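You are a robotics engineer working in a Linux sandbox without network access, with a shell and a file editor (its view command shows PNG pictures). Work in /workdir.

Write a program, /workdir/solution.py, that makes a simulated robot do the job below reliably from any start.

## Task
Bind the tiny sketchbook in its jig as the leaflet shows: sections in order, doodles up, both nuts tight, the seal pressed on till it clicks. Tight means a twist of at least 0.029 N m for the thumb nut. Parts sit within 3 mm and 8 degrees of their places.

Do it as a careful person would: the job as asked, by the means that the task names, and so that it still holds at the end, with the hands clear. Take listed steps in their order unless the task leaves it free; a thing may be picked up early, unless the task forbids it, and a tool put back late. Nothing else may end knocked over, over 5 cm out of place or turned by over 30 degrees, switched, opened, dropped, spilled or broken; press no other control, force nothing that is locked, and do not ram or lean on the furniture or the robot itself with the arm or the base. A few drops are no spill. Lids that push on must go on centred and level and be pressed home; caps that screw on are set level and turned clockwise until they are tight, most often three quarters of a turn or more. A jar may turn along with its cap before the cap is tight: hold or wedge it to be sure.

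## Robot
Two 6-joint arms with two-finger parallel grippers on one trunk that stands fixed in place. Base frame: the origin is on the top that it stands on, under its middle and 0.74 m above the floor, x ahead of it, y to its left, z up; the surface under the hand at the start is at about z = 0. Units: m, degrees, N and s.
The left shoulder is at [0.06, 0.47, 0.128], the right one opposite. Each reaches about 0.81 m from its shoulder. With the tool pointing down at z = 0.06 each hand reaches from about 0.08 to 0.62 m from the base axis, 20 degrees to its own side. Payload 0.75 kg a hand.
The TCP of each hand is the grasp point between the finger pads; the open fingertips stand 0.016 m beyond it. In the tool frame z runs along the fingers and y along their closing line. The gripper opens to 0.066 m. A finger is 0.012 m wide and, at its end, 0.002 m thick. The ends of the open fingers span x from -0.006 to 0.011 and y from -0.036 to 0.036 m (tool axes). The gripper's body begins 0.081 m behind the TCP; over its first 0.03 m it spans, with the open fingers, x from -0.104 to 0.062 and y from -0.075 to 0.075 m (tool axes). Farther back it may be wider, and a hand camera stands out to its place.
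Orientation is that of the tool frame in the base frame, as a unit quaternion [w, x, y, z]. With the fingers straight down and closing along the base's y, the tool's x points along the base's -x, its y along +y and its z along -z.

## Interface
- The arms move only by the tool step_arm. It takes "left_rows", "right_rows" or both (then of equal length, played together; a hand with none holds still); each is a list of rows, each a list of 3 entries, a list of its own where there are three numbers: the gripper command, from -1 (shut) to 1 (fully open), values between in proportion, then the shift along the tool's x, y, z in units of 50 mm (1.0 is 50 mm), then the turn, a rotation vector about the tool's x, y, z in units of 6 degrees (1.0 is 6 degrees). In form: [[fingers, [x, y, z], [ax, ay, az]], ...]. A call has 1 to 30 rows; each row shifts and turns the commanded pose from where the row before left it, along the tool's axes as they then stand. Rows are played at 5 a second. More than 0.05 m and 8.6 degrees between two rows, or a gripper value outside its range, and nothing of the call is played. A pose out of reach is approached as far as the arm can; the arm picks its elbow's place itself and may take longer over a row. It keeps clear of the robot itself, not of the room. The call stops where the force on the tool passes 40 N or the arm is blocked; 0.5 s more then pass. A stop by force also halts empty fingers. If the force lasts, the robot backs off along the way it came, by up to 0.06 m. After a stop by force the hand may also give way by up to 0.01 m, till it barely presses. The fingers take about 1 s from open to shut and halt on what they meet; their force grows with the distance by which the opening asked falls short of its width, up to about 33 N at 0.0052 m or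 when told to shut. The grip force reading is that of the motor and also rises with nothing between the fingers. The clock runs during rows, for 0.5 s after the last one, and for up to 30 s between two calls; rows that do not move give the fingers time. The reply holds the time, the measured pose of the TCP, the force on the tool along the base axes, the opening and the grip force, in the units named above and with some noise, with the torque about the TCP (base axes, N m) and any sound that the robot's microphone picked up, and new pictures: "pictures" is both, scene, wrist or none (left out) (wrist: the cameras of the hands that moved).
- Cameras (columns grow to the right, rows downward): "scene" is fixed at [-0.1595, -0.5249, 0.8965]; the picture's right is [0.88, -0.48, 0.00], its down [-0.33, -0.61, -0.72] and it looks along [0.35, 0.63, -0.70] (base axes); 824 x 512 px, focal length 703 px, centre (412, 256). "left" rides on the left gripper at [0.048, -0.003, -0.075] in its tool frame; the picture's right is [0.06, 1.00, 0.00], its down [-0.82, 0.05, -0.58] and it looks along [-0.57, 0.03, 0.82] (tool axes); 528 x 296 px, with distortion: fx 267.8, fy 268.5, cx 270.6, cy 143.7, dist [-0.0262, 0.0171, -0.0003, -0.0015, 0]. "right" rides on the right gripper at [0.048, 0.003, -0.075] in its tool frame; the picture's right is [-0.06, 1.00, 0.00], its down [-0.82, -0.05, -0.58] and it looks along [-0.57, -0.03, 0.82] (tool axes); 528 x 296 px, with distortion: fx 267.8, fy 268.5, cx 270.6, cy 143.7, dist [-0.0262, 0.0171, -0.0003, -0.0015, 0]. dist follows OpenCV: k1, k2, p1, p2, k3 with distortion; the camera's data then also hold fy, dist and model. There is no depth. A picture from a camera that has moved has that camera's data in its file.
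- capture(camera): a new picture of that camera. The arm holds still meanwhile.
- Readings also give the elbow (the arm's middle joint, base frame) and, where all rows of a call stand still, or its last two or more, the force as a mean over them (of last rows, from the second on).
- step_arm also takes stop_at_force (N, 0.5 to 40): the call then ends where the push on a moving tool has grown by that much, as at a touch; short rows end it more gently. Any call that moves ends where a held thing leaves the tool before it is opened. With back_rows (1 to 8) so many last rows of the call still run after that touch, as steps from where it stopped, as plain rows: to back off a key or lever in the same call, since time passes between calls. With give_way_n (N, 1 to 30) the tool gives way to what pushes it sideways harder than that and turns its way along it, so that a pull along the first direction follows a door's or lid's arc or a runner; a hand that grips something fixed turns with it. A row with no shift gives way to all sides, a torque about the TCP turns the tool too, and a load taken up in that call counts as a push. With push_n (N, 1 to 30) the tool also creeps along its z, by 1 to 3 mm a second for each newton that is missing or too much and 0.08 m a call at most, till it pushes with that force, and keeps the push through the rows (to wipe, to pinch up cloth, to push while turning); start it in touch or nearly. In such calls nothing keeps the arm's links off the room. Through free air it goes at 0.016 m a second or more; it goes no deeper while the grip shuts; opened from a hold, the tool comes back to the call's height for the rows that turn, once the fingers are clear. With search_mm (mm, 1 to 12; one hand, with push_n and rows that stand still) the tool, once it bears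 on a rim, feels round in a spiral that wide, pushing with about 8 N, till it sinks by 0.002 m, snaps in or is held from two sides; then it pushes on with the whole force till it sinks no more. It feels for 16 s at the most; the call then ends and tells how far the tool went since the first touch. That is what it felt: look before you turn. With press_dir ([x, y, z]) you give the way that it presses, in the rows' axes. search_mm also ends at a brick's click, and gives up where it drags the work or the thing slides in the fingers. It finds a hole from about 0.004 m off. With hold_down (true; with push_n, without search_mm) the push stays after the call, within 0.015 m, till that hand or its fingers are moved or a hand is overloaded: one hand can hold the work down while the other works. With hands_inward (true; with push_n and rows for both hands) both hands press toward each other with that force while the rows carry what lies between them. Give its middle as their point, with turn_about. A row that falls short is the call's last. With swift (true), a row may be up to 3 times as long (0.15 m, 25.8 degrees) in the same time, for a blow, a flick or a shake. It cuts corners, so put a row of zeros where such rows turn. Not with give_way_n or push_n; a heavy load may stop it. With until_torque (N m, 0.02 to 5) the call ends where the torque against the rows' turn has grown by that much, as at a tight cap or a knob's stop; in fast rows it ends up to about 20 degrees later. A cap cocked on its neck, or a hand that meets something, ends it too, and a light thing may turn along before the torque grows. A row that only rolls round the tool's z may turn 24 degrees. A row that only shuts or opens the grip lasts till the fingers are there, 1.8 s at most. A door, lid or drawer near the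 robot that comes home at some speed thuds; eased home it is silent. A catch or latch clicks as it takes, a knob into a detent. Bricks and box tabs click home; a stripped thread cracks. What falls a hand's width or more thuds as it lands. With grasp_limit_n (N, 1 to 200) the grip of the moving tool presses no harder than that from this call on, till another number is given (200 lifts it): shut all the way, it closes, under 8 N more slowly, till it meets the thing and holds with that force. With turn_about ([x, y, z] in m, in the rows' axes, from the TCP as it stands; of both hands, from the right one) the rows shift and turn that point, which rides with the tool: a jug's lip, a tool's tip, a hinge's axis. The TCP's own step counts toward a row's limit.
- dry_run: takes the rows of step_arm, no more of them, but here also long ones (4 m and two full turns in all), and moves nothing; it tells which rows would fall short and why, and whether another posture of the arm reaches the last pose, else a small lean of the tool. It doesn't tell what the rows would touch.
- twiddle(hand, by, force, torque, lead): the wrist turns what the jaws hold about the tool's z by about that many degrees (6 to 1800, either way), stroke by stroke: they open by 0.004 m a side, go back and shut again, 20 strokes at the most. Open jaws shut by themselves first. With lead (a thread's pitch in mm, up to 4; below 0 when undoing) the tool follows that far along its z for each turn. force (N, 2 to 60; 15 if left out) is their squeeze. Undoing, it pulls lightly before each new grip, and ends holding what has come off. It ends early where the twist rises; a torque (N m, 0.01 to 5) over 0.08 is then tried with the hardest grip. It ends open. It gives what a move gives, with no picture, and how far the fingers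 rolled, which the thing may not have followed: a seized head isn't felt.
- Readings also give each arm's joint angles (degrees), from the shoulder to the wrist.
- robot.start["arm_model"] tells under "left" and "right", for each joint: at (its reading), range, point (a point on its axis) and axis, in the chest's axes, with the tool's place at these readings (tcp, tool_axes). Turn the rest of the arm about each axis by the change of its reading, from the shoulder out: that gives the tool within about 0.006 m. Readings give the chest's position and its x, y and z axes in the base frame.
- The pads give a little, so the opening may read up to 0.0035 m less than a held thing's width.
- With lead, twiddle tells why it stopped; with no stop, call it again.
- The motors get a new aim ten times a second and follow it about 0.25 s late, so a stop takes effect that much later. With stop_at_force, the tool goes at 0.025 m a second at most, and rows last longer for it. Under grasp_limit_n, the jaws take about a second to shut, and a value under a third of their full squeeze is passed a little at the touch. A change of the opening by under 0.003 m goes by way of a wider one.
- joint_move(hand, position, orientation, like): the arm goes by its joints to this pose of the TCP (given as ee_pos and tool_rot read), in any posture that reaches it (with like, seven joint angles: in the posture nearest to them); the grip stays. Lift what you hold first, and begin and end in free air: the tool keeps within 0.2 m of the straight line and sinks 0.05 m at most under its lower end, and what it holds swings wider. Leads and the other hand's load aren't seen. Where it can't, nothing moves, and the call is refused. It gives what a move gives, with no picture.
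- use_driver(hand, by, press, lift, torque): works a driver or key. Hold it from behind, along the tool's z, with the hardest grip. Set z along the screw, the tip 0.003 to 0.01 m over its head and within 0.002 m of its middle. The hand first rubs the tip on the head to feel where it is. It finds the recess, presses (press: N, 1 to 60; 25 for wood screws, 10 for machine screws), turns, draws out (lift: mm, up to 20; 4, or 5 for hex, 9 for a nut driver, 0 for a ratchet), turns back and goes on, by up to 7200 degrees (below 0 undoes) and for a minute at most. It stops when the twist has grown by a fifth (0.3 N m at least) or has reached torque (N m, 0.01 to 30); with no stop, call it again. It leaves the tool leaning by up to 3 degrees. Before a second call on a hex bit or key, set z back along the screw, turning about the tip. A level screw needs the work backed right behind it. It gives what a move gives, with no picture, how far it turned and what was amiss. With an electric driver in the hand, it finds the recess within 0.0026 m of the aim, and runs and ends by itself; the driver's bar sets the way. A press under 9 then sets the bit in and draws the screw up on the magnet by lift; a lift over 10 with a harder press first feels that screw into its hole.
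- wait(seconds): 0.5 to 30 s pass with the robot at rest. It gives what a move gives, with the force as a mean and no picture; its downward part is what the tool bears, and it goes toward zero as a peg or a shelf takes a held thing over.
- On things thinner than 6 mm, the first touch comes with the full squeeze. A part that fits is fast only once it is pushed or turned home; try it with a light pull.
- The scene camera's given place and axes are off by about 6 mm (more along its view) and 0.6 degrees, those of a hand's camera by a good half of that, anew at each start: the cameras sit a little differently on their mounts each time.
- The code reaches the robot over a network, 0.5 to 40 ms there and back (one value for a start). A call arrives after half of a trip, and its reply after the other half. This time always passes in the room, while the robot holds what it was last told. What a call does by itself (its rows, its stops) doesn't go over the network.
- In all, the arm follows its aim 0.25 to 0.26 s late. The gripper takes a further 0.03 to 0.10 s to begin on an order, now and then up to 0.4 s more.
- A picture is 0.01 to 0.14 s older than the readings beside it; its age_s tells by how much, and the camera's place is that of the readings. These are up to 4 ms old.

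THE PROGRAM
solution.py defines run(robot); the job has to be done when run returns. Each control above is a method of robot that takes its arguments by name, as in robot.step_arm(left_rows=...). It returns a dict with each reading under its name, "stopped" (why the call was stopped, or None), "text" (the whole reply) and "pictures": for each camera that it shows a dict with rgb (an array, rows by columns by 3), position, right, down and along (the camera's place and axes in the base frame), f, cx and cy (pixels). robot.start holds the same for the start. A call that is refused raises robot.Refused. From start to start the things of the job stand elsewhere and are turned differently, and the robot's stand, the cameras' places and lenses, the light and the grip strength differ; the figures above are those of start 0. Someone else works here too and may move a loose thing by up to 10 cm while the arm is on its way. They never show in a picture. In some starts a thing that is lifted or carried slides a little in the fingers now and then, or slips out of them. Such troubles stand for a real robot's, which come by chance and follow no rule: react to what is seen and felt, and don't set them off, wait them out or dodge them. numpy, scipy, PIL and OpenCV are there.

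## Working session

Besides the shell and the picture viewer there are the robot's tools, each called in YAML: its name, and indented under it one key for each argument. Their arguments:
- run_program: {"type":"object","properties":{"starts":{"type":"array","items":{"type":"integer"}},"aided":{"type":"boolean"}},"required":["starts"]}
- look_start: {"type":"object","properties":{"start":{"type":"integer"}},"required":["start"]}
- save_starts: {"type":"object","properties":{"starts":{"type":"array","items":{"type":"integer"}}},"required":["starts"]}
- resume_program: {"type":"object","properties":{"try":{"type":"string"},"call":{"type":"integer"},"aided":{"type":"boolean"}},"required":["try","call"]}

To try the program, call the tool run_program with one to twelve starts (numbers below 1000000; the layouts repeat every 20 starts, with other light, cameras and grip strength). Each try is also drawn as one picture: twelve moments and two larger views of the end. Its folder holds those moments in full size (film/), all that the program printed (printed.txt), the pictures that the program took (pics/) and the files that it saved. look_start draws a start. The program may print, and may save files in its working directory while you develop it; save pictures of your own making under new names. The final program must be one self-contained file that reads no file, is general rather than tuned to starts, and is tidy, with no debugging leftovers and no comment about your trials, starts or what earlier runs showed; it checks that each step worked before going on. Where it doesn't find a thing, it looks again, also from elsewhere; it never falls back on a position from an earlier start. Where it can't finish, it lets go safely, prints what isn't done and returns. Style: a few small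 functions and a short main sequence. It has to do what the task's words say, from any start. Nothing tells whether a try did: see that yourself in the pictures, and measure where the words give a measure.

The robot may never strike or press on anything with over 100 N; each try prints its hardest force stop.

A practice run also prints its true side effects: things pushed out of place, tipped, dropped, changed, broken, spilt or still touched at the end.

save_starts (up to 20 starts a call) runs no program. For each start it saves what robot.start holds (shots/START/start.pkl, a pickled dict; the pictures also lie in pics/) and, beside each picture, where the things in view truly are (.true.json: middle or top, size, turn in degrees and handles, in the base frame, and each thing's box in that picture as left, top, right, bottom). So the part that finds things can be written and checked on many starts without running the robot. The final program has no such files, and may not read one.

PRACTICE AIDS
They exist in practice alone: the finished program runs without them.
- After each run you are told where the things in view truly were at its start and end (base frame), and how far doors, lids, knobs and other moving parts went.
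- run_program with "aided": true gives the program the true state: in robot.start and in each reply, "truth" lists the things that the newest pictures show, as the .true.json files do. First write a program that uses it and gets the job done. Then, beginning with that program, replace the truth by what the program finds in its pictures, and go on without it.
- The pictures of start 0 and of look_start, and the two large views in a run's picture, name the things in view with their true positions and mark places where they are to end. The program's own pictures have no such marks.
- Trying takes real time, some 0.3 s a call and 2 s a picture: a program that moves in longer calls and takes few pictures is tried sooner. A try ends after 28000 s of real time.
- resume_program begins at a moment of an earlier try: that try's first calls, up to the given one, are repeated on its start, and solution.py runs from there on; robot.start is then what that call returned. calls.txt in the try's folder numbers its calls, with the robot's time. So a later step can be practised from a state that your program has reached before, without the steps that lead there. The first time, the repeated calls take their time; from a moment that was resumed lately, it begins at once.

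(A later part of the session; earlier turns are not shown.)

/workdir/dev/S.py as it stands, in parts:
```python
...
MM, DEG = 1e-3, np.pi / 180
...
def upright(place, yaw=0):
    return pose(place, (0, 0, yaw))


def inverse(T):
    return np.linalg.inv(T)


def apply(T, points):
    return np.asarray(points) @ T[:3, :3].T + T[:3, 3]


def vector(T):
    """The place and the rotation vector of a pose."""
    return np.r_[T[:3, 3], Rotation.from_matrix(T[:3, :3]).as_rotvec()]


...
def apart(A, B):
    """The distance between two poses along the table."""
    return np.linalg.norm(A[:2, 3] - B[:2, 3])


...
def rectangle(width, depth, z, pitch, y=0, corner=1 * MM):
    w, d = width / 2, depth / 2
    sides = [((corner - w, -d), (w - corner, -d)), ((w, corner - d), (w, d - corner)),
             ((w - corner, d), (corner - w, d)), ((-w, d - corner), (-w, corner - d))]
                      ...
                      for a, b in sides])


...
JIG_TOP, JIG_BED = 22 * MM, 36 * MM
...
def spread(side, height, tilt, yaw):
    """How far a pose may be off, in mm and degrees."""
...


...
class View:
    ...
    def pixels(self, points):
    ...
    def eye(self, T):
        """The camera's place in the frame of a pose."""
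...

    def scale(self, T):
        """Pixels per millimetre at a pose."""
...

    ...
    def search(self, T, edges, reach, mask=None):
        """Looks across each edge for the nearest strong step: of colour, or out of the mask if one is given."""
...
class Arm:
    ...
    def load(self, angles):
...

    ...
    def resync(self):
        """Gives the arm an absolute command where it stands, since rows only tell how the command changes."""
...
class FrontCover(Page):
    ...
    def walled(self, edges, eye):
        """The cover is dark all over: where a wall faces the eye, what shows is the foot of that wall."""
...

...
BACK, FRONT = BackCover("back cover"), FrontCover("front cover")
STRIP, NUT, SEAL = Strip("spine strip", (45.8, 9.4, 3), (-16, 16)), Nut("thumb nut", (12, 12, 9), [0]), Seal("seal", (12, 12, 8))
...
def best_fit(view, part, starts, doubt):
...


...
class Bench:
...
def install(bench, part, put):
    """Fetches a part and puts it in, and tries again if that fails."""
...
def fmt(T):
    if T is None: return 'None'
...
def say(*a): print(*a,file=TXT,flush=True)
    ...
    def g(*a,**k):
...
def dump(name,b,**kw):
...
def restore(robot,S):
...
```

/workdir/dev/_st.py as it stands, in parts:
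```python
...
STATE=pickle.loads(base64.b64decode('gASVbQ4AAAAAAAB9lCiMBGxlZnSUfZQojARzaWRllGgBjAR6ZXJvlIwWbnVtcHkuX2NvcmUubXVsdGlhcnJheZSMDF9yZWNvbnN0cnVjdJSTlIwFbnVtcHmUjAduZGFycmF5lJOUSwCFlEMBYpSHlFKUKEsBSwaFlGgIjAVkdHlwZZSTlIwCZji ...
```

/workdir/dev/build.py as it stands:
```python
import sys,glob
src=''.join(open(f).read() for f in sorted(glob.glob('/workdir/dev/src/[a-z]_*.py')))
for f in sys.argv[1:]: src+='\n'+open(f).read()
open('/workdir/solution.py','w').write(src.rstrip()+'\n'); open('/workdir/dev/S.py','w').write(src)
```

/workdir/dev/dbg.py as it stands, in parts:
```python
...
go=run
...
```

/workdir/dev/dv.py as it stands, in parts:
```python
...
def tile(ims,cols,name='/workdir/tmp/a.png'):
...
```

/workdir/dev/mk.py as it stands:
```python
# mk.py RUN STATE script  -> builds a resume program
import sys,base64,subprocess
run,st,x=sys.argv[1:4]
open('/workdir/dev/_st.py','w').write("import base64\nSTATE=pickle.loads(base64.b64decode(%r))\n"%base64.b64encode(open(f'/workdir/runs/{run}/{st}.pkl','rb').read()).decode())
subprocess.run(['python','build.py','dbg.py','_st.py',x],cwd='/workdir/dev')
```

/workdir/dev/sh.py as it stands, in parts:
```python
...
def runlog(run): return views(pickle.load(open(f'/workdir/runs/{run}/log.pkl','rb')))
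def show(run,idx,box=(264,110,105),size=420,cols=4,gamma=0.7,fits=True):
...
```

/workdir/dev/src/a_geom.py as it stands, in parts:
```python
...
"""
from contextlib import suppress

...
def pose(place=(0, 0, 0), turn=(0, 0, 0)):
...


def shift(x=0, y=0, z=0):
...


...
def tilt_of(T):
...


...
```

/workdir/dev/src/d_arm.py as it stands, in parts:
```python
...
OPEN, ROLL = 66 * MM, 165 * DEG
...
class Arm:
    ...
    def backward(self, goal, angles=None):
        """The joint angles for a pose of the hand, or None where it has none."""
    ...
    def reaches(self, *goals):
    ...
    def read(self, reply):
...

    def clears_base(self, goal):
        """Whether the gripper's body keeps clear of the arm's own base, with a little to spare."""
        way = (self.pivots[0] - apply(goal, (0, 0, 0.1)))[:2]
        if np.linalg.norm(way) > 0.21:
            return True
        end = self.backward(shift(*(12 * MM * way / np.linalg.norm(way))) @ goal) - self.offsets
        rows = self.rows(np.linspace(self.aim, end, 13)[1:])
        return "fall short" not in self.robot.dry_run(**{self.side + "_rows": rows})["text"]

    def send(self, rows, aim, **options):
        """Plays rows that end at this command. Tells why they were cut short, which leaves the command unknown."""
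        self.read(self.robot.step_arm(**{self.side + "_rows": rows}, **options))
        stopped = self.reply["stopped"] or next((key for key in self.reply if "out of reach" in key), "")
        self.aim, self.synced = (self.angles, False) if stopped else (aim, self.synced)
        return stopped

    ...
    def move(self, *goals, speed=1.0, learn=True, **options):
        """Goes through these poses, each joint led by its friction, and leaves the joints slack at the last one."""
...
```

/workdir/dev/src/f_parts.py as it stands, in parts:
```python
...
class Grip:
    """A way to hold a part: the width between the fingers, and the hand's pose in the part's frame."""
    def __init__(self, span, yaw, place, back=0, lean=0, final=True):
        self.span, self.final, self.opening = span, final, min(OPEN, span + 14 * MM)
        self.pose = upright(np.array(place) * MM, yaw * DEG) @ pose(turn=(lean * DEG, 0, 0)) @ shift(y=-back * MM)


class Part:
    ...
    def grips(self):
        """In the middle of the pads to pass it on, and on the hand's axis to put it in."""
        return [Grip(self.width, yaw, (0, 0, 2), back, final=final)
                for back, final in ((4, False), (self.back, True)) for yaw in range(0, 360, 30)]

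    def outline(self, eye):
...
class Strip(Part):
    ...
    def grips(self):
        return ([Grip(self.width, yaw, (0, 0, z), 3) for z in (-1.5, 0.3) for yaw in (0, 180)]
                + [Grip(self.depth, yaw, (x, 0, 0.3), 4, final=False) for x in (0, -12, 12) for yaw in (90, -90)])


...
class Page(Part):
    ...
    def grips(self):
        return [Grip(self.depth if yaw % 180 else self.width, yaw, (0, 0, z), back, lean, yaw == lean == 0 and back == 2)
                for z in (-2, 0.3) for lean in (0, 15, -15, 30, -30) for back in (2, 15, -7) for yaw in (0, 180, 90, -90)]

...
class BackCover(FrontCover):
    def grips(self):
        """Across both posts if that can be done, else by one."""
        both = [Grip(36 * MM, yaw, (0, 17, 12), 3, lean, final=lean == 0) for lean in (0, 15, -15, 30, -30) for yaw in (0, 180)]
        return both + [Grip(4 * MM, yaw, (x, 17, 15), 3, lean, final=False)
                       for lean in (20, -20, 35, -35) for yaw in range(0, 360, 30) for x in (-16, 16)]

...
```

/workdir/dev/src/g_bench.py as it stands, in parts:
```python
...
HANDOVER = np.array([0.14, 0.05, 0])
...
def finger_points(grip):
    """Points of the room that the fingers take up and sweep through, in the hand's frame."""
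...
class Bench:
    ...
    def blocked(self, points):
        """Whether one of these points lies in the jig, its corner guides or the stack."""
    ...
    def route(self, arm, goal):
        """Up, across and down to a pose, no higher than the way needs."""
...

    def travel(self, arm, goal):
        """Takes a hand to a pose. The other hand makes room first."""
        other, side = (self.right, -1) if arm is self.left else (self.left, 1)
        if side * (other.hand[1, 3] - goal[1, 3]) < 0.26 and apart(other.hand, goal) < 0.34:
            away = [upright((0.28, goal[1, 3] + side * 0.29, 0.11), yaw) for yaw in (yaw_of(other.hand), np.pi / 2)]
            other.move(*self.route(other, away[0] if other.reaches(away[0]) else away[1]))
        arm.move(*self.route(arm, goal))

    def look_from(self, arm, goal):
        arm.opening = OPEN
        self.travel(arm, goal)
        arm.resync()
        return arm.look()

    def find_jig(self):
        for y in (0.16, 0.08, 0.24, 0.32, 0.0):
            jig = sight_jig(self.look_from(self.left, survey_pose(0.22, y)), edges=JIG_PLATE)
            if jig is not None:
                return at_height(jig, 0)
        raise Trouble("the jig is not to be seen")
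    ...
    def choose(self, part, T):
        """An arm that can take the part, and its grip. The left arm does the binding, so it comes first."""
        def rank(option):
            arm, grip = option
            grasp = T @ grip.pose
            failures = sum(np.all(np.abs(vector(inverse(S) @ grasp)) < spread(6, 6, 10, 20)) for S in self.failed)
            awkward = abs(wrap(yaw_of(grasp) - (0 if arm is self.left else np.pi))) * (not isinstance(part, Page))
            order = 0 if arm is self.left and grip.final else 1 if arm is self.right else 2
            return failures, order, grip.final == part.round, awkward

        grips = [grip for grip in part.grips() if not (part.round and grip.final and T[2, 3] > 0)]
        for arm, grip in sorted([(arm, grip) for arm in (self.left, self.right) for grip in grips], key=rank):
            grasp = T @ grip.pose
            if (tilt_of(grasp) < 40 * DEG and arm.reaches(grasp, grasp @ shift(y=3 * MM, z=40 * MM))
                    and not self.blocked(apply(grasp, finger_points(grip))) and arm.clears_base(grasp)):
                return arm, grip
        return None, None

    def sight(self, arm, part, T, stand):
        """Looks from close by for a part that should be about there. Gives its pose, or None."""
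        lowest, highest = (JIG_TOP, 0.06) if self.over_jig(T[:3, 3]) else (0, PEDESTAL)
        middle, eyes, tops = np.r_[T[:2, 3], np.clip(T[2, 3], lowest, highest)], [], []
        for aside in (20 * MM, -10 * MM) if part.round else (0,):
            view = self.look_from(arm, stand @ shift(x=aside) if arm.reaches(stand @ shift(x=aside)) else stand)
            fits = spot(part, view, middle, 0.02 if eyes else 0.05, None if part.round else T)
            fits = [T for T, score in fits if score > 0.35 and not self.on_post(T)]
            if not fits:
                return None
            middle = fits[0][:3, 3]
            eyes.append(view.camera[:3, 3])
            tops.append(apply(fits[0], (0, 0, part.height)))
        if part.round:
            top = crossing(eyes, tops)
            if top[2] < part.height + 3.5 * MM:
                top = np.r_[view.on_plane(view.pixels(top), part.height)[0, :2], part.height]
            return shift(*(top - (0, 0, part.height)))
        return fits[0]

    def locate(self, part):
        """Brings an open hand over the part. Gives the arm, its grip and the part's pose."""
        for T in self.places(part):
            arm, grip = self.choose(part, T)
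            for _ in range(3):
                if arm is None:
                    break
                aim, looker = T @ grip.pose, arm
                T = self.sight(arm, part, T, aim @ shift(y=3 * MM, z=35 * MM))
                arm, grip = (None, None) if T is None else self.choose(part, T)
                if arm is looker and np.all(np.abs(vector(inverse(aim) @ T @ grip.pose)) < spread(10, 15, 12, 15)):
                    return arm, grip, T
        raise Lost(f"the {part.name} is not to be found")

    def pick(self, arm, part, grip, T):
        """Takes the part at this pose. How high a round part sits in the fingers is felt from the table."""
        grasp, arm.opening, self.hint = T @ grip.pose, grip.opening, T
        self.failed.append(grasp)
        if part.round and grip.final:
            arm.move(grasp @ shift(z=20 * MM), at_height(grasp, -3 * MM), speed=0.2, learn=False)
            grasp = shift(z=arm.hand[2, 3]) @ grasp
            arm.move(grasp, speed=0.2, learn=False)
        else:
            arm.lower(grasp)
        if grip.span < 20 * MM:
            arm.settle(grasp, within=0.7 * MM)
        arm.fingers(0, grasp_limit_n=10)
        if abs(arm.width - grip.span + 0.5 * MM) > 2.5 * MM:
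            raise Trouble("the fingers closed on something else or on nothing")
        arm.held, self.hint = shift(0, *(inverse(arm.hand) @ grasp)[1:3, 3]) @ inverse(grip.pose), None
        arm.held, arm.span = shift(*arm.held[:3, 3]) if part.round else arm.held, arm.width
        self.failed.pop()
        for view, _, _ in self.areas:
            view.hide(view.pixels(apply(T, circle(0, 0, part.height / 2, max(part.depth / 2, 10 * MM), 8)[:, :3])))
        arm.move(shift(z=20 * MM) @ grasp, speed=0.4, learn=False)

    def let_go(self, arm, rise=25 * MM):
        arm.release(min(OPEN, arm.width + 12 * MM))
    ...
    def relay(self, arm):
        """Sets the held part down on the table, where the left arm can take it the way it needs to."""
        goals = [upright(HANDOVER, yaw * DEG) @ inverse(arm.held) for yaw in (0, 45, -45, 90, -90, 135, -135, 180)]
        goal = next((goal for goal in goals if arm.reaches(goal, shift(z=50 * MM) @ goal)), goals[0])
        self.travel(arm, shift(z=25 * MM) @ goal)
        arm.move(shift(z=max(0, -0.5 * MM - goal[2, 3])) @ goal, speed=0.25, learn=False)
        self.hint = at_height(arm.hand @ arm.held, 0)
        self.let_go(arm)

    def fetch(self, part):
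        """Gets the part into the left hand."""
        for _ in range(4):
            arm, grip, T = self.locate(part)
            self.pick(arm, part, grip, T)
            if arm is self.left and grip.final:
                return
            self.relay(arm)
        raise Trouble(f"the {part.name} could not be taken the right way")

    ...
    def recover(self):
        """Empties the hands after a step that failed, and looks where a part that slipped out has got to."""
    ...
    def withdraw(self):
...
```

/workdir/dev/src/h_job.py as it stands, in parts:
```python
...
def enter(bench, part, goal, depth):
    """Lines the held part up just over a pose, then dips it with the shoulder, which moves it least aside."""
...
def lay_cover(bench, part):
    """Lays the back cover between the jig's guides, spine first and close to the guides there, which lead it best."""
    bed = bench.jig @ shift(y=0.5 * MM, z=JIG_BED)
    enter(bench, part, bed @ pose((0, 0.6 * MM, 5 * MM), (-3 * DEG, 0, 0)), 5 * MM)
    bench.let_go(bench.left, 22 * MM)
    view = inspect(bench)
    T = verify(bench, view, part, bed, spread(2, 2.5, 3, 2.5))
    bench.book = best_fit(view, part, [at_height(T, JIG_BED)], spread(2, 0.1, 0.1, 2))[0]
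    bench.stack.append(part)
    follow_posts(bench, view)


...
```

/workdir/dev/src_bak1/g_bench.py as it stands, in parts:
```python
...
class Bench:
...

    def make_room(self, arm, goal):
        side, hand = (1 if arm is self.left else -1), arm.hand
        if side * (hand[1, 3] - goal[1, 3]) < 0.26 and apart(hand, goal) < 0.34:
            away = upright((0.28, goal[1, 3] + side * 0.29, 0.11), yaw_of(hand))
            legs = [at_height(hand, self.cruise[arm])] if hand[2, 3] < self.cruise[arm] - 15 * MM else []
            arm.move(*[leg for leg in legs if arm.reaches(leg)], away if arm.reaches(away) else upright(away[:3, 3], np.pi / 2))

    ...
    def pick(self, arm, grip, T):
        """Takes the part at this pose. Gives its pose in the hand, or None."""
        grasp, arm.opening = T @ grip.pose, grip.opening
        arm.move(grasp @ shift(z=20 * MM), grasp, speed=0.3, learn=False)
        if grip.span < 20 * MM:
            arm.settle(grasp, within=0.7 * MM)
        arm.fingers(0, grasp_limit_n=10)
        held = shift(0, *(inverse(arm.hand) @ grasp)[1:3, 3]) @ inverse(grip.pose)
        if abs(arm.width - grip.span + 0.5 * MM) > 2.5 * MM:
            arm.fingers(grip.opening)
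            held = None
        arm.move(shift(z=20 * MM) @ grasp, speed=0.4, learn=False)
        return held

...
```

run_program:
  starts: [0]

```text
start 0: the program ran to its end; ended at 47 s after 641 calls; force stops 0; side effects: none; picture: runs/026_start0/film.png
truly, at the start (base frame, m): back cover middle [0.174, 0.239, 0.013], turned -176.0 degrees; page section middle [0.355, 0.429, 0.016], turned -86.0 degrees; page section middle [0.247, -0.146, 0.016], turned -95.0 degrees; page section middle [0.266, 0.501, 0.016], turned -86.0 degrees; page section middle [0.253, -0.068, 0.016], turned -95.0 degrees; page section middle [0.361, 0.351, 0.016], turned -86.0 degrees; page section middle [0.277, 0.345, 0.016], turned -86.0 degrees; page section middle [0.259, 0.01, 0.016], turned -95.0 degrees; front cover middle [0.343, 0.003, 0.018], turned -95.0 degrees; spine strip middle [0.331, -0.152, 0.017], turned -95.0 degrees; thumb nut middle [0.413, -0.021, 0.017], turned -95.0 degrees; thumb nut middle [0.409, -0.08, 0.017], turned -95.0 degrees; round seal middle [0.404, -0.14, 0.016], turned -95.0 degrees; yellow t-shirt middle [0.311, -0.379, 0.037], its own corners (two of the hem, then the upper outer ends) [[0.23, -0.334, 0.002], [0.398, -0.31, 0.012], [0.376, -0.364, 0.001], [0.276, -0.38, 0.001]], the middle of its top edge [0.398, -0.439, 0.006], 19% lying open; binding parts board middle [0.345, 0.428, 0.008], turned -86.0 degrees; binding jig middle [0.31, 0.2, 0.02], turned -90.0 degrees
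truly, at the end (base frame, m): back cover middle [0.174, 0.239, 0.013], turned -176.0 degrees; page section middle [0.355, 0.429, 0.016], turned -86.0 degrees; page section middle [0.247, -0.146, 0.016], turned -95.0 degrees; page section middle [0.266, 0.501, 0.016], turned -86.0 degrees; page section middle [0.253, -0.068, 0.016], turned -95.0 degrees; page section middle [0.361, 0.351, 0.016], turned -86.0 degrees; page section middle [0.277, 0.345, 0.016], turned -86.0 degrees; page section middle [0.259, 0.01, 0.016], turned -95.0 degrees; front cover middle [0.343, 0.003, 0.018], turned -95.0 degrees; spine strip middle [0.331, -0.152, 0.017], turned -95.0 degrees; thumb nut middle [0.413, -0.021, 0.017], turned -95.0 degrees; thumb nut middle [0.409, -0.08, 0.017], turned -95.0 degrees; round seal middle [0.404, -0.14, 0.016], turned -95.0 degrees; yellow t-shirt middle [0.311, -0.379, 0.037], its own corners (two of the hem, then the upper outer ends) [[0.23, -0.334, 0.002], [0.398, -0.31, 0.012], [0.376, -0.364, 0.001], [0.276, -0.38, 0.001]], the middle of its top edge [0.398, -0.439, 0.006], 19% lying open; binding parts board middle [0.345, 0.428, 0.008], turned -86.0 degrees; binding jig middle [0.31, 0.2, 0.02], turned -90.0 degrees
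```

```bash
cd /workdir; grep "^{" runs/026_start0/log.txt | head -4 | cut -c1-900; grep -E "^(left|right) " runs/026_start0/log.txt | awk '{k=$1" b"$2" lean"$3; a[k]=a[k]" "$5; if(!(k in o)){o[k]=++n; ks[n]=k}} END{print "yaw 0..315; r=50,65,80,95,110,125"; for(i=1;i<=n;i++) printf "%-20s %s\n", ks[i],a[ks[i]]}'
```

```text
{'stopped': None, 'text': "left hand would fall short: row 3, 4 (row 3: the arm would meet the robot's body; short by 0.026 m and 0.0 degrees; no clear posture reaches the last pose from here)", 'left hand would fall short': "row 3, 4 (row 3: the arm would meet the robot's body; short by 0.026 m and 0.0 degrees; no clear posture reaches the last pose from here)", 'pictures': {}}
{'stopped': None, 'text': 'every row is in reach', 'every row is in reach': '', 'pictures': {}}
{'stopped': None, 'text': "left hand would fall short: row 4 (row 4: the arm would meet the robot's body; short by 0.035 m and 14.0 degrees; no clear posture reaches the last pose from here)", 'left hand would fall short': "row 4 (row 4: the arm would meet the robot's body; short by 0.035 m and 14.0 degrees; no clear posture reaches the last pose from here)", 'pictures': {}}
{'stopped': None, 'text': "right hand would fall short: row 4 (row 4: the arm would meet the robot's body; short by 0.03 m and 7.0 degrees; no clear posture reaches the last pose from here)", 'right hand would fall short': "row 4 (row 4: the arm would meet the robot's body; short by 0.03 m and 7.0 degrees; no clear posture reaches the last pose from here)", 'pictures': {}}
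yaw 0..315; r=50,65,80,95,110,125
left b0 lean0         --xx.. --xx.. xxx... xxx... RRRRRR ---... --xxx. -xxx..
left b0 lean25        --xx.. -x.... ...... xx.... RRRR.. -----. ------ ---xxx
left b0 lean-25       --xx.. ---xxx ---xxx -xxxx. RRRRRR xx.... ...... -x....
left b45 lean0        --xx.. --xx.. --xx.. xxx... RRRRRR --xx.. ----x. xxxxx.
left b45 lean25       ---xxx --xx.. --.... -..... RRRRR. ----.. ------ --xxx-
left b45 lean-25      --x... ---x.. ----xx ----xx RRRRRR -xxx.. xx.... x.....
left b90 lean0        --xxxx -----. -----. -----. RRRRRR ------ ------ ------
left b90 lean25       ----xx -----x ----.. -----. -----. ------ ------ ------
left b90 lean-25      ---... -----. ------ ------ RRRRRR -----x ---xx. --....
right b0 lean0        RRRRRR -xxx.. xxx... xxx... --xx.. --xx.. --xxx. -xxx..
right b0 lean25       RRRR.. --.... ...... xx.... --xx.. ---xxx -----x ------
right b0 lean-25      RRRRRR ---xxx ----xx --xxxx --xx.. --x... -..... xx....
right b45 lean0       RRRRRR --xx.. xxxx.. xxx... xxxx.. --xx.. --xx.. -xxxx.
right b45 lean25      RRRRRR --xx.. xx.... ...RRR RRRRRR --xRRR ----xx ---xxx
right b45 lean-25     RRRRRR --xRRR --xxxx ----xx -xxxxx --xx.. -x.... x..RRR
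```

```bash
cd /workdir/dev; for s in 025_start60 025_start68 025_start77; do grep -m1 -A11 "measure/enter/lay_cover" /workdir/runs/$s/log.txt | grep -E "^#|in hand|settle|DIP|fit" | cut -c1-120; done; cat > /workdir/tmp/v1.py <<'E'
import sys; sys.path.insert(0,'/workdir/dev')
from sh import *
ims=[]
for run in ('025_start60','025_start68','025_start77','024_start52','024_start57','025_start61'):
    L=runlog(run); i=[i for i,l in enumerate(L) if 'measure/enter/lay_cover' in l['tag']][0]
    ims+=show(run,[i],box=(270,105,85),size=520)
tile(ims,3)
E
python /workdir/tmp/v1.py
```

```text
#17 look left measure/enter/lay_cover back cover t=123
  fit back cover [311.9 199.8  51.2] [-2.3 -0.   2.3] score 0.63
  in hand [  0.2 -14.  -11.9] [0.8 0.1 1.2]
  c65 settle err [-0.2  0.1 -0.2] [ 0.2  0.1 -0.1]
  DIP back cover [-0.3  0.1 -1.2] [ 0.   0.3 -0.1] held [  0.2 -14.  -11.9] [0.8 0.1 1.2]
#18 look left inspect/lay_cover/install back cover t=135
  fit back cover [310.3 202.5  37.4] [5.8 0.1 0.8] score 0.67
#43 look left measure/enter/lay_cover back cover t=379
  fit back cover [307.7 153.6  48.8] [-2.4 -0.  -0.1] score 0.64
  in hand [  0.3 -15.2 -12.2] [ 0.3 -0.2  0.1]
  c177 settle err [-0.3  0.1  0.1] [0.  0.1 0.1]
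  DIP back cover [-0.4 -1.3 -2.1] [ 0.1  0.3 -0. ] held [  0.3 -15.2 -12.2] [ 0.3 -0.2  0.1]
#44 look left inspect/lay_cover/install back cover t=398
  fit back cover [305.8 154.7  37.3] [ 5.7 -0.   0. ] score 0.65
#17 look left measure/enter/lay_cover back cover t=119
  fit back cover [307.3  99.4  55.3] [-2.5 -0.4 -0.7] score 0.62
  in hand [ -0.5 -14.6 -11.9] [ 0.9 -0.1 -1.2]
  c79 settle err [ 0.4  1.5 -0.1] [-0.1  0.1  0.5]
  DIP back cover [ 1.2  1.4 -1.3] [-0.   0.1  0.7] held [ -0.5 -14.6 -11.9] [ 0.9 -0.1 -1.2]
#18 look left inspect/lay_cover/install back cover t=144
  fit back cover [308.  103.6  36.6] [ 5.2  0.  -0. ] score 0.76
```

View /workdir/tmp/a.png

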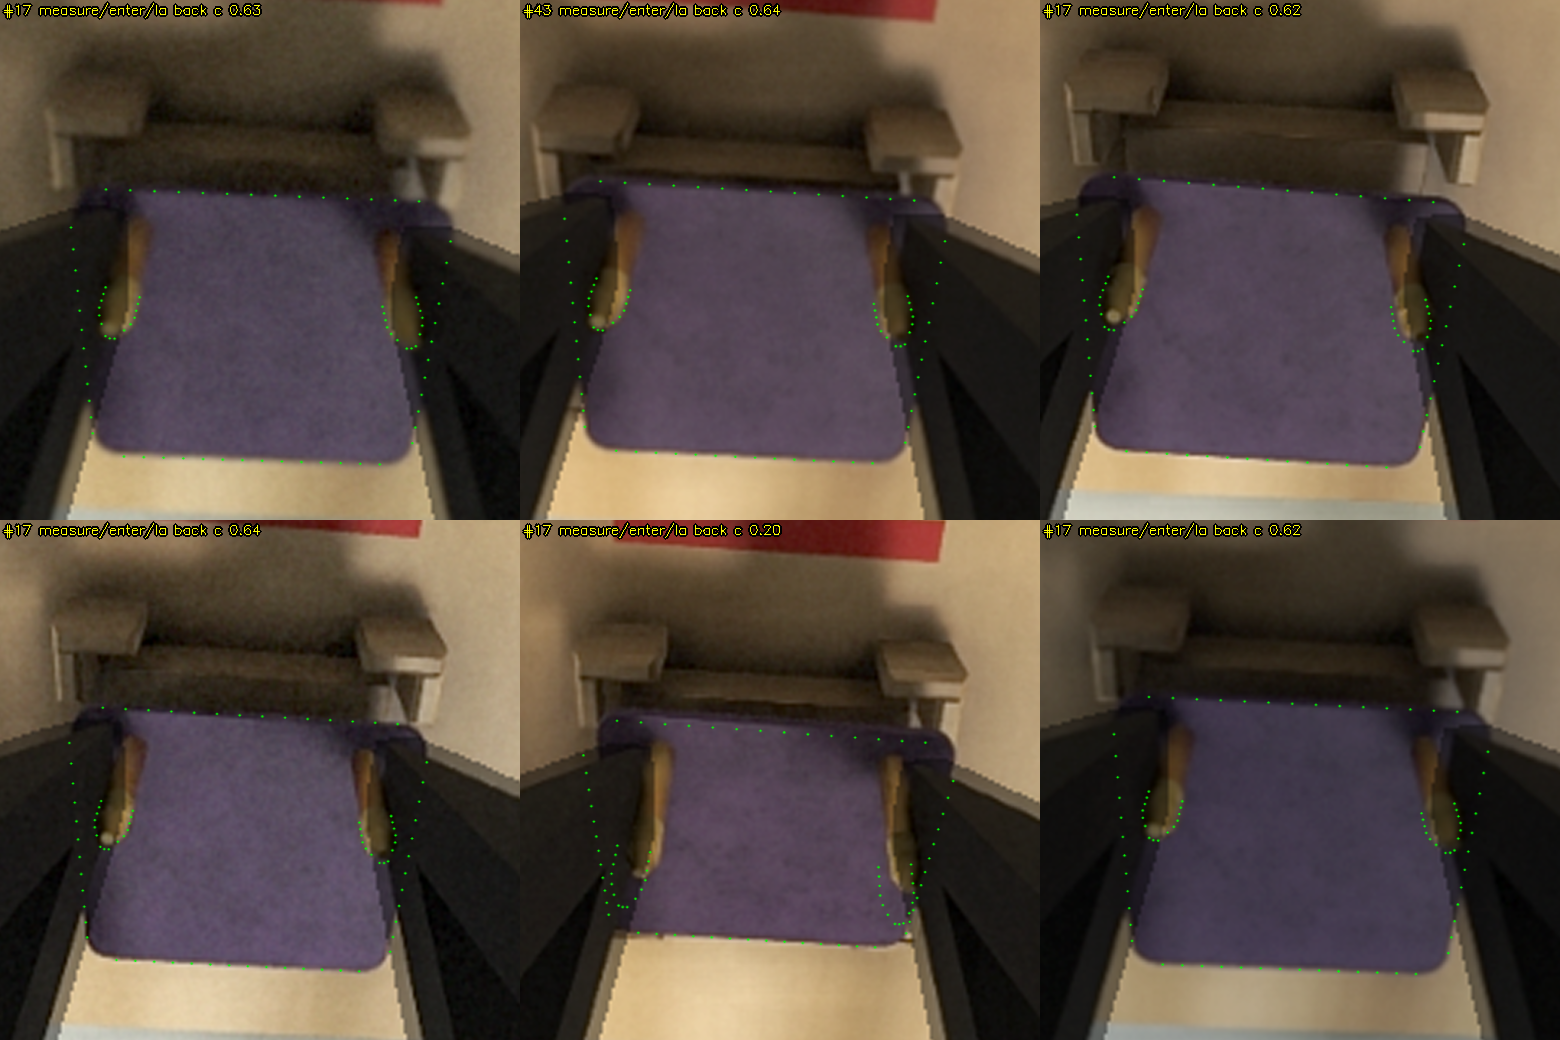

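```bash
cd /workdir/dev; python build.py dbg.py; cat dv.py | head -30; cat > /workdir/tmp/c1.py <<'E'
import sys,glob,re; sys.path.insert(0,'/workdir/dev')
from sh import *
import S
def corners(w,d,z,r,n=6):
    out=[]
    for k,(sx,sy) in enumerate(((1,1),(-1,1),(-1,-1),(1,-1))):
        a=(k+(np.arange(n)+0.5)/n)*np.pi/2; c,s=np.cos(a),np.sin(a)
        out.append(np.c_[sx*(w/2-r)+r*c,sy*(d/2-r)+r*s,z+0*c,-s,c,0*c])
    return np.vstack(out)
D=[]
for d in sorted(glob.glob('/workdir/runs/02[345]_*')):
    L=runlog(d.split('/')[-1])
    i=[i for i,l in enumerate(L) if 'inspect/lay_cover' in l['tag']][0]
    D.append((d[-11:],L[i-1],L[i]))
pickle.dump(D,open('/workdir/tmp/cov.pkl','wb'))
for r in (2,2.5,3,3.5,4,4.5):
    m=[]
    for n,a,b in D:
        v=b['v']; T=b['fits'][0][1]; e=BACK.walled(corners(BACK.width,BACK.depth,BACK.height,r*MM,3)[1::3],v.eye(T))
        f,o,ok=v.search(T,e,2); m.append(np.where(ok,np.sum((f-v.pixels(apply(T,e[:,:3])))*o,1)/v.scale(T),np.nan))
    print(r,np.nanmedian(m,0).round(2))
E
python /workdir/tmp/c1.py
```

```text
from S import *
import pickle
np.set_printoptions(precision=3,suppress=True,linewidth=170)
class Fake:
    def __init__(s,st): s.start=st
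def draw(v,items,sc=2,box=None,gamma=1):
    rgb=255*(v.rgb/255)**gamma*(0.6+0.4*v.free[...,None])
    im=cv2.resize(rgb.astype(np.uint8),None,fx=sc,fy=sc,interpolation=cv2.INTER_CUBIC)
    for uv,col in items:
        for u in uv:
            if np.all(np.abs(u)<2000): cv2.circle(im,tuple(np.round(((u+0.5)*sc-0.5)*8).astype(int)),8,col,-1,cv2.LINE_AA,3)
    if box is not None:
        x,y,r=box; x=int(np.clip(x,r,528-r)); y=int(np.clip(y,r,296-r)); im=im[int((y-r)*sc):int((y+r)*sc),int((x-r)*sc):int((x+r)*sc)]
    return np.ascontiguousarray(im)
def label(im,t):
    cv2.putText(im,t,(3,14),cv2.FONT_HERSHEY_SIMPLEX,0.45,(0,0,0),3); cv2.putText(im,t,(3,14),cv2.FONT_HERSHEY_SIMPLEX,0.45,(255,255,0),1); return im
def tile(ims,cols,name='/workdir/tmp/a.png'):
    h=max(i.shape[0] for i in ims); w=max(i.shape[1] for i in ims); W=np.zeros((h*((len(ims)+cols-1)//cols),w*cols,3),np.uint8)
    for k,i in enumerate(ims): W[(k//cols)*h:(k//cols)*h+i.shape[0],(k%cols)*w:(k%cols)*w+i.shape[1]]=i
    cv2.imwrite(name,W[...,::-1])
def fmt(T):
    x=vector(T); return f'{np.round(x[:3]*1e3,1)} {np.round(x[3:]/DEG,1)}'
import glob
def load(run):
    L=pickle.load(open(glob.glob(f'/workdir/runs/{run}/log.pkl')[0],'rb'))
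    for l in L:
        if 'pic' in l:
            v=View(l['pic'],l['camera']); v.free=np.unpackbits(l['free'])[:296*528].reshape(296,528).astype(np.float32); l['v']=v
    return L
RUNS=['009_start12']+[f'010_start{s}' for s in(19,21,24,25,28,34,37)]
2 [-0.86  0.05 -0.78 -0.78]
2.5 [-0.8  -0.4  -0.56 -0.55]
3 [-0.56 -0.51 -0.37 -0.35]
3.5 [-0.31 -0.27 -0.25 -0.22]
4 [-0.06 -0.05 -0.05 -0.03]
4.5 [0.19 0.2  0.11 0.13]
```

```bash
cd /workdir/dev; cat > /workdir/tmp/c2.py <<'E'
import sys,glob,re; sys.path.insert(0,'/workdir/dev')
from sh import *
import S
def corners(w,d,z,r,n=6):
    out=[]
    for k,(sx,sy) in enumerate(((1,1),(-1,1),(-1,-1),(1,-1))):
        a=(k+(np.arange(n)+0.5)/n)*np.pi/2; c,s=np.cos(a),np.sin(a)
        out.append(np.c_[sx*(w/2-r)+r*c,sy*(d/2-r)+r*s,z+0*c,-s,c,0*c])
    return np.vstack(out)
D=pickle.load(open('/workdir/tmp/cov.pkl','rb'))
class B2(BackCover):
    def outline(self,eye):
        return self.walled(np.vstack([rectangle(self.width,self.depth,self.height,3*MM,corner=4*MM),corners(self.width,self.depth,self.height,4.1*MM,7)]),eye)
B=B2('b')
for n,a,b in D:
    v=a['v']; T=a['fits'][0][1]
    T2,sc=best_fit(v,B,[T],spread(3,3,6,3))
    Tb=b['fits'][0][1]
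    # depth check on the resting cover
    Tb2,sc2=best_fit(b['v'],B,[Tb],spread(3,3,6,3))
    print(n,'delta',fmt(inverse(T)@T2),round(sc,2),'| rest tilt',round(vector(Tb)[3]/DEG,1),'z',round(Tb[2,3]*1e3,1),round(Tb2[2,3]*1e3,1))
E
python /workdir/tmp/c2.py
```

```text
/023_start1 delta [-0.   0.6  1. ] [ 1.2 -0.  -0.2] 0.59 | rest tilt -0.1 z 34.6 34.5
023_start10 delta [ 0.1 -0.2 -0.4] [-0.6  0.   0.2] 0.66 | rest tilt -0.1 z 35.2 35.0
023_start16 delta [ 0.2 -0.3 -0.5] [-0.2  0.   0.1] 0.64 | rest tilt 0.4 z 35.0 34.6
/023_start2 delta [ 0.1 -0.1 -0.1] [ 0.3 -0.5  0.1] 0.54 | rest tilt 0.3 z 34.9 34.9
/023_start3 delta [ 0.2 -0.7 -0.8] [-0.  -0.7  0.3] 0.6 | rest tilt 0.3 z 35.2 35.0
/023_start4 delta [-0.   0.3  0.4] [ 0.7 -0.1 -0.2] 0.62 | rest tilt 0.2 z 35.0 35.0
/023_start5 delta [0.1 0.3 0.4] [ 0.2 -0.1  0.1] 0.69 | rest tilt 0.4 z 35.0 35.1
/023_start8 delta [ 0.1 -0.2 -0.3] [-0.2 -0.1  0.2] 0.63 | rest tilt 0.3 z 35.0 35.2
024_start43 delta [ 0.5 -0.4 -0.4] [ 0.3 -0.8  1.2] 0.54 | rest tilt -0.5 z 34.9 34.7
024_start46 delta [0.  0.2 0.3] [ 0.3  0.3 -0.3] 0.63 | rest tilt 0.2 z 35.0 34.7
024_start47 delta [ 0.  -0.1  0.5] [ 2.  -0.2  0.3] 0.54 | rest tilt 0.4 z 35.0 34.7
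024_start49 delta [-0.1  0.5  0.9] [ 1.1  0.1 -0.2] 0.61 | rest tilt 0.2 z 35.0 35.0
024_start51 delta [ 0.  -0.1 -0.1] [ 0.1 -0.2  0.1] 0.51 | rest tilt 0.5 z 35.3 35.0
024_start52 delta [-0.1  0.1  0.1] [ 0.2  0.1 -0.1] 0.71 | rest tilt -5.5 z 36.8 36.9
024_start53 delta [0.1 0.1 0.1] [ 0.3 -0.2 -0. ] 0.68 | rest tilt 0.2 z 35.4 35.2
024_start54 delta [-0.   0.2  0.2] [-0.   0.3  0.1] 0.58 | rest tilt 0.6 z 35.0 34.9
024_start55 delta [0.1 0.4 0.5] [ 0.3 -0.  -0.1] 0.57 | rest tilt 0.1 z 34.9 34.9
024_start57 delta [ 0.3 -0.6 -1.3] [-1.9 -0.5  0.5] 0.64 | rest tilt -5.4 z 36.6 36.8
024_start58 delta [ 0.2 -0.6 -1. ] [-0.9 -0.4  0.4] 0.56 | rest tilt 0.2 z 35.2 34.8
024_start59 delta [ 0.2 -0.4 -0.6] [-0.7 -0.1  0.6] 0.53 | rest tilt -5.8 z 36.7 36.9
025_start60 delta [0.  0.1 0.1] [ 0.6 -0.7 -0.2] 0.56 | rest tilt 5.8 z 37.4 37.8
025_start61 delta [-0.   0.1  0.1] [ 0.   0.1 -0.1] 0.62 | rest tilt 0.3 z 34.8 34.7
025_start62 delta [-0.   0.2  0.3] [ 0.3 -0.2 -0.3] 0.52 | rest tilt 0.1 z 34.8 34.6
025_start63 delta [ 0.2 -0.8 -1.2] [-1.3 -0.3  0.2] 0.61 | rest tilt -0.1 z 34.9 34.8
025_start64 delta [ 0.4 -0.6 -1.4] [-2.5  0.4  0.6] 0.66 | rest tilt 0.0 z 34.8 34.7
025_start65 delta [-0.   0.2  0.3] [ 0.3  0.2 -0.2] 0.63 | rest tilt 0.0 z 34.9 34.8
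025_start66 delta [0.1 0.5 0.4] [-0.2  0.3  0.1] 0.6 | rest tilt -0.0 z 34.8 34.8
025_start67 delta [ 0.1 -0.2 -0.3] [-0.4 -0.1  0.2] 0.62 | rest tilt 0.4 z 35.1 35.2
025_start68 delta [-0.1  0.   0.2] [ 0.4 -0.2  0.4] 0.61 | rest tilt 5.7 z 37.3 37.5
025_start69 delta [ 0.1 -0.  -0.4] [-1.   0.3  0.1] 0.66 | rest tilt -0.0 z 34.8 34.6
025_start72 delta [-0.1  1.2  1.4] [ 0.3  0.5 -0.6] 0.54 | rest tilt -0.1 z 34.8 34.7
025_start77 delta [0.1 0.6 0.5] [-0.3  0.5  0.1] 0.62 | rest tilt 5.2 z 36.6 37.0
```

```bash
cd /workdir/dev; python - <<'E'
def sub(f,a,b):
    s=open('src/'+f).read(); assert s.count(a)==1,(f,a,s.count(a)); open('src/'+f,'w').write(s.replace(a,b))
s=open('src/d_arm.py').read()
a,b=s.index('    def clears_base'),s.index('    def send')
s=s[:a]+'''    def gets_to(self, goal):
        """Asks the robot whether the arm can go to a pose from here."""
        end = self.backward(goal)
        rows = None if end is None else self.rows(np.linspace(self.aim, end - self.offsets, 13)[1:])
        return end is not None and "fall short" not in self.robot.dry_run(**{self.side + "_rows": rows})["text"]

'''+s[b:]
open('src/d_arm.py','w').write(s)
sub('g_bench.py','''    def travel(self, arm, goal):
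        """Takes a hand to a pose. The other hand makes room first."""
        other, side''','''    def make_room(self, arm, goal):
        """Takes the other hand away from where this one is to go."""
        other, side''')
sub('g_bench.py','''away[1]))
        arm.move(*self.route(arm, goal))
''','''away[1]))

    def travel(self, arm, goal):
        self.make_room(arm, goal)
        arm.move(*self.route(arm, goal))

    def is_clear(self, arm, goal):
        """Whether a hand can take up a pose, with a little to spare toward its arm's base and the trunk."""
        ways = [(place - apply(goal, (0, 0, 0.1))) * (1, 1, 0) for place in (arm.pivots[0], np.zeros(3))]
        spares = [way * 10 * MM / np.linalg.norm(way) for way, far in zip(ways, (0.21, 0.15)) if np.linalg.norm(way) < far]
        if spares and arm.reaches(goal):
            self.make_room(arm, goal)
        return arm.reaches(goal) and all(arm.gets_to(pose(spare) @ goal) for spare in spares)
''')
sub('g_bench.py','''            return failures, order, grip.final == part.round, awkward
''','''            return failures, order, grip.leans, grip.final == part.round, awkward
''')
sub('g_bench.py','''            if (tilt_of(grasp) < 40 * DEG and arm.reaches(grasp, grasp @ shift(y=3 * MM, z=40 * MM))
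                    and not self.blocked(apply(grasp, finger_points(grip))) and arm.clears_base(grasp)):
''','''            if (tilt_of(grasp) < 40 * DEG and not self.blocked(apply(grasp, finger_points(grip)))
                    and self.is_clear(arm, grasp) and self.is_clear(arm, grasp @ shift(y=3 * MM, z=40 * MM))):
''')
sub('g_bench.py','''            view = self.look_from(arm, stand @ shift(x=aside) if arm.reaches(stand @ shift(x=aside)) else stand)
''','''            beside = stand @ shift(x=aside)
            view = self.look_from(arm, beside if aside and self.is_clear(arm, beside) else stand)
''')
sub('g_bench.py','''                T = self.sight(arm, part, T, aim @ shift(y=3 * MM, z=35 * MM))
''','''                with self.trying(aim, T):
                    T = self.sight(arm, part, T, aim @ shift(y=3 * MM, z=35 * MM))
''')
sub('g_bench.py','''    def sight(self, arm''','''    @contextmanager
    def trying(self, grasp, T):
        """Keeps in mind where the part is and which grasp failed, should there be trouble."""
        try:
            yield
        except Trouble:
            self.failed.append(grasp)
            self.hint = T
            raise

    def sight(self, arm''')
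sub('g_bench.py','''        grasp, arm.opening, self.hint = T @ grip.pose, grip.opening, T
        self.failed.append(grasp)
''','''        grasp, arm.opening = T @ grip.pose, grip.opening
''')
sub('g_bench.py','''        arm.held, self.hint = shift(0, *(inverse(arm.hand) @ grasp)[1:3, 3]) @ inverse(grip.pose), None
        arm.held, arm.span = shift(*arm.held[:3, 3]) if part.round else arm.held, arm.width
        self.failed.pop()
''','''        arm.held, arm.span = shift(0, *(inverse(arm.hand) @ grasp)[1:3, 3]) @ inverse(grip.pose), arm.width
        if part.round and not grip.leans:
            arm.held = pose(arm.held[:3, 3])
''')
sub('g_bench.py','''        arm.move(shift(z=20 * MM) @ grasp, speed=0.4, learn=False)

''','''
''')
sub('g_bench.py','''            self.pick(arm, part, grip, T)
''','''            with self.trying(T @ grip.pose, T):
                self.pick(arm, part, grip, T)
            arm.move(shift(z=20 * MM) @ T @ grip.pose, speed=0.4, learn=False)
''')
sub('g_bench.py','''        goal = next((goal for goal in goals if arm.reaches(goal, shift(z=50 * MM) @ goal)), goals[0])
''','''        goal = next((T for T in goals if arm.reaches(shift(z=50 * MM) @ T) and self.is_clear(arm, T)), goals[0])
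''')
sub('a_geom.py','import suppress','import contextmanager, suppress')
sub('f_parts.py','''        self.span, self.final, self.opening = span, final, min(OPEN, span + 14 * MM)
''','''        self.span, self.opening, self.leans = span, min(OPEN, span + 14 * MM), lean != 0
        self.final = final and not self.leans
''')
sub('f_parts.py','''        return [Grip(self.width, yaw, (0, 0, 2), back, final=final)
                for back, final in ((4, False), (self.back, True)) for yaw in range(0, 360, 30)]
''','''        return [Grip(self.width, yaw, (0, 0, 2), back, lean, final) for yaw in range(0, 360, 30)
                for back, lean, final in ((4, 0, False), (self.back, 0, True), (4, 25, False), (4, -25, False))]
''')
sub('f_parts.py','''                + [Grip(self.depth, yaw, (x, 0, 0.3), 4, final=False) for x in (0, -12, 12) for yaw in (90, -90)])
''','''                + [Grip(self.width, yaw, (0, 0, 0.3), 4, lean) for lean in (25, -25) for yaw in (0, 180)]
                + [Grip(self.depth, yaw, (x, 0, 0.3), 4, lean, final=False)
                   for lean in (0, 25, -25) for x in (0, -12, 12) for yaw in (90, -90)])
''')
sub('f_parts.py',"back, lean, yaw == lean == 0 and back == 2)","back, lean, yaw == 0 and back == 2)")
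sub('f_parts.py',"3, lean, final=lean == 0) for","3, lean) for")
sub('h_job.py','''    """Lays the back cover between the jig's guides, spine first and close to the guides there, which lead it best."""
    bed = bench.jig @ shift(y=0.5 * MM, z=JIG_BED)
    enter(bench, part, bed @ pose((0, 0.6 * MM, 5 * MM), (-3 * DEG, 0, 0)), 5 * MM)
''','''    """Lays the back cover between the jig's guides, spine first."""
    bed = bench.jig @ shift(y=0.5 * MM, z=JIG_BED)
    enter(bench, part, bed @ pose((0, 0, 5 * MM), (-3 * DEG, 0, 0)), 5 * MM)
''')
E
python build.py dbg.py; sed -n '/def pick/,/def unload/p' src/g_bench.py; grep -h "STOP" /workdir/runs/025_*/log.txt | cut -c1-100 | sed -E 's/row [0-9]+/row/' | cut -c1-75 | sort | uniq -c
```

```text
    def pick(self, arm, part, grip, T):
        """Takes the part at this pose. How high a round part sits in the fingers is felt from the table."""
        grasp, arm.opening = T @ grip.pose, grip.opening
        if part.round and grip.final:
            arm.move(grasp @ shift(z=20 * MM), at_height(grasp, -3 * MM), speed=0.2, learn=False)
            grasp = shift(z=arm.hand[2, 3]) @ grasp
            arm.move(grasp, speed=0.2, learn=False)
        else:
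            arm.lower(grasp)
        if grip.span < 20 * MM:
            arm.settle(grasp, within=0.7 * MM)
        arm.fingers(0, grasp_limit_n=10)
        if abs(arm.width - grip.span + 0.5 * MM) > 2.5 * MM:
            raise Trouble("the fingers closed on something else or on nothing")
        arm.held, arm.span = shift(0, *(inverse(arm.hand) @ grasp)[1:3, 3]) @ inverse(grip.pose), arm.width
        if part.round and not grip.leans:
            arm.held = pose(arm.held[:3, 3])
        for view, _, _ in self.areas:
            view.hide(view.pixels(apply(T, circle(0, 0, part.height / 2, max(part.depth / 2, 10 * MM), 8)[:, :3])))

    def let_go(self, arm, rise=25 * MM):
        arm.release(min(OPEN, arm.width + 12 * MM))
        arm.move(shift(z=rise) @ arm.hand, speed=0.4, learn=False)

    def relay(self, arm):
        """Sets the held part down on the table, where the left arm can take it the way it needs to."""
        goals = [upright(HANDOVER, yaw * DEG) @ inverse(arm.held) for yaw in (0, 45, -45, 90, -90, 135, -135, 180)]
        goal = next((T for T in goals if arm.reaches(shift(z=50 * MM) @ T) and self.is_clear(arm, T)), goals[0])
        self.travel(arm, shift(z=25 * MM) @ goal)
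        arm.move(shift(z=max(0, -0.5 * MM - goal[2, 3])) @ goal, speed=0.25, learn=False)
        self.hint = at_height(arm.hand @ arm.held, 0)
        self.let_go(arm)

    def fetch(self, part):
        """Gets the part into the left hand."""
        for _ in range(4):
            arm, grip, T = self.locate(part)
            with self.trying(T @ grip.pose, T):
                self.pick(arm, part, grip, T)
            arm.move(shift(z=20 * MM) @ T @ grip.pose, speed=0.4, learn=False)
            if arm is self.left and grip.final:
                return
            self.relay(arm)
        raise Trouble(f"the {part.name} could not be taken the right way")

    def unload(self, arm):
      1   STOP left None [67.6 57.2 47. ] [-0.2  0.  38.7] [('left hand out of reac
      1   STOP left None [67.7 57.8 48.8] [-0.2  0.1 38.4] [('left hand out of reac
      1   STOP left None [68.  55.6 51.6] [-0.3  0.1 38.9] [('left hand out of reac
      1   STOP left None [68.1 56.4 50.1] [ 0.1  0.1 38.8] [('left hand out of reac
      1   STOP left None [68.1 57.8 46.2] [ 0.   0.  38.4] [('left hand out of reac
      1   STOP left None [68.9 56.8 48. ] [-0.2  0.2 38.9] [('left hand out of reac
      1   STOP left None [69.3 55.1 46.5] [ 0.   0.2 38.6] [('left hand out of reac
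      1   STOP left None [69.3 56.2 47.5] [-0.2  0.1 38.6] [('left hand out of reac
      1   STOP left None [69.4 55.1 46.6] [ 0.   0.  38.6] [('left hand out of reac
      3   STOP left stopped in row (left hand): the held thing left the tool; the c
```

```bash
cd /workdir/dev; python - <<'E'
def sub(f,a,b):
    s=open('src/'+f).read(); assert s.count(a)==1,(f,a,s.count(a)); open('src/'+f,'w').write(s.replace(a,b))
sub('g_bench.py','''        grasp, arm.opening = T @ grip.pose, grip.opening
''','''        grasp, arm.opening = T @ grip.pose, grip.opening
        if apart(arm.hand, grasp) > 0.06:
            self.travel(arm, grasp @ shift(z=35 * MM))
''')
E
awk '$2>560 && $2<575 || $3>560 && $3<575' /workdir/runs/025_start66/calls.txt | head -8 | cut -c1-120; head -3 /workdir/runs/025_start66/calls.txt | cut -c1-120
cat > x9.py <<'E'
def go(robot):
    b=restore(robot,STATE)
    for arm in (b.left,b.right): arm.resync()
    b.left.opening=OPEN; b.right.opening=b.right.width
    b.hint=upright((0.14,0.05,0),45*DEG)
    install(b,FRONT,thread)
    home=HANDOVER.copy()
    for part,put,where in ((STRIP,thread,(0.06,0.045,0)),(NUT,screw,(0.07,0.0,0)),(NUT,screw,(0.055,0.065,0)),(SEAL,press,(0.065,0.03,0))):
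        grips=part.grips; part.grips=lambda:[g for g in grips() if g.leans]
        try:
            arm,grip,T=b.locate(part); del part.grips
            b.pick(arm,part,grip,T); arm.move(shift(z=20*MM)@T@grip.pose,speed=0.4,learn=False)
            HANDOVER[:]=where; b.relay(arm)
        except Trouble as e: print('prep',part.name,e); part.__dict__.pop('grips',None); HANDOVER[:]=home; b.recover()
        HANDOVER[:]=home; say('PLACED NEAR MAST',part.name)
        b.hint=upright(home)
        install(b,part,put)
    b.withdraw()
E
python mk.py 025_start66 grey x9.py
```

```text
333 564.2 s step_arm
334 564.9 s joint_move
335 565.6 s step_arm
336 569.1 s step_arm
337 569.8 s joint_move
338 570.6 s step_arm
339 574.7 s step_arm
1 0.8 s joint_move
2 1.5 s joint_move
3 5.5 s step_arm
```

resume_program:
  try: "025_start66"
  call: 335

```text
start 66: the program ran to its end; ended at 964 s after 238 calls; force stops 0; side effects: none; picture: runs/027_start66/film.png
truly, at the start (base frame, m): back cover middle [0.177, 0.131, 0.013], turned -3.0 degrees; page section middle [0.334, 0.409, 0.016], turned -91.0 degrees; page section middle [0.311, -0.195, 0.016], turned -85.0 degrees; page section middle [0.251, 0.489, 0.016], turned -91.0 degrees; page section middle [0.304, -0.117, 0.016], turned -85.0 degrees; page section middle [0.332, 0.331, 0.016], turned -91.0 degrees; page section middle [0.248, 0.333, 0.016], turned -91.0 degrees; page section middle [0.297, -0.04, 0.016], turned -85.0 degrees; front cover middle [0.381, -0.032, 0.018], turned -85.0 degrees; spine strip middle [0.395, -0.187, 0.017], turned -85.0 degrees; thumb nut middle [0.454, -0.043, 0.017], turned -85.0 degrees; thumb nut middle [0.459, -0.103, 0.017], turned -85.0 degrees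; round seal middle [0.465, -0.163, 0.016], turned -85.0 degrees; binding parts board middle [0.378, -0.111, 0.008], turned -85.0 degrees; binding jig middle [0.31, 0.15, 0.02], turned -90.0 degrees; binding parts board middle [0.324, 0.409, 0.008], turned -91.0 degrees
truly, at the end (base frame, m): back cover middle [0.31, 0.15, 0.049], turned -90.0 degrees; page section middle [0.31, 0.15, 0.039], turned -90.0 degrees; page section middle [0.309, 0.15, 0.04], turned -90.0 degrees; page section middle [0.309, 0.15, 0.042], turned -90.0 degrees; page section middle [0.309, 0.15, 0.044], turned -90.0 degrees; page section middle [0.31, 0.15, 0.045], turned -90.0 degrees; page section middle [0.31, 0.15, 0.047], turned -90.0 degrees; front cover middle [0.31, 0.149, 0.052], turned -89.0 degrees; spine strip middle [0.067, 0.047, 0.002], turned -135.0 degrees; thumb nut middle [0.454, -0.043, 0.017], turned -85.0 degrees; thumb nut middle [0.459, -0.103, 0.017], turned -85.0 degrees; round seal middle [0.465, -0.163, 0.016], turned -85.0 degrees; binding jig middle [0.31, 0.15, 0.02], turned -90.0 degrees; binding parts board middle [0.324, 0.409, 0.008], turned -91.0 degrees; binding leaflet middle [0.62, 0.15, 0.133], turned -90.0 degrees; binding parts board middle [0.378, -0.111, 0.008], turned -85.0 degrees
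END Lost('the spine strip is not to be found')
```

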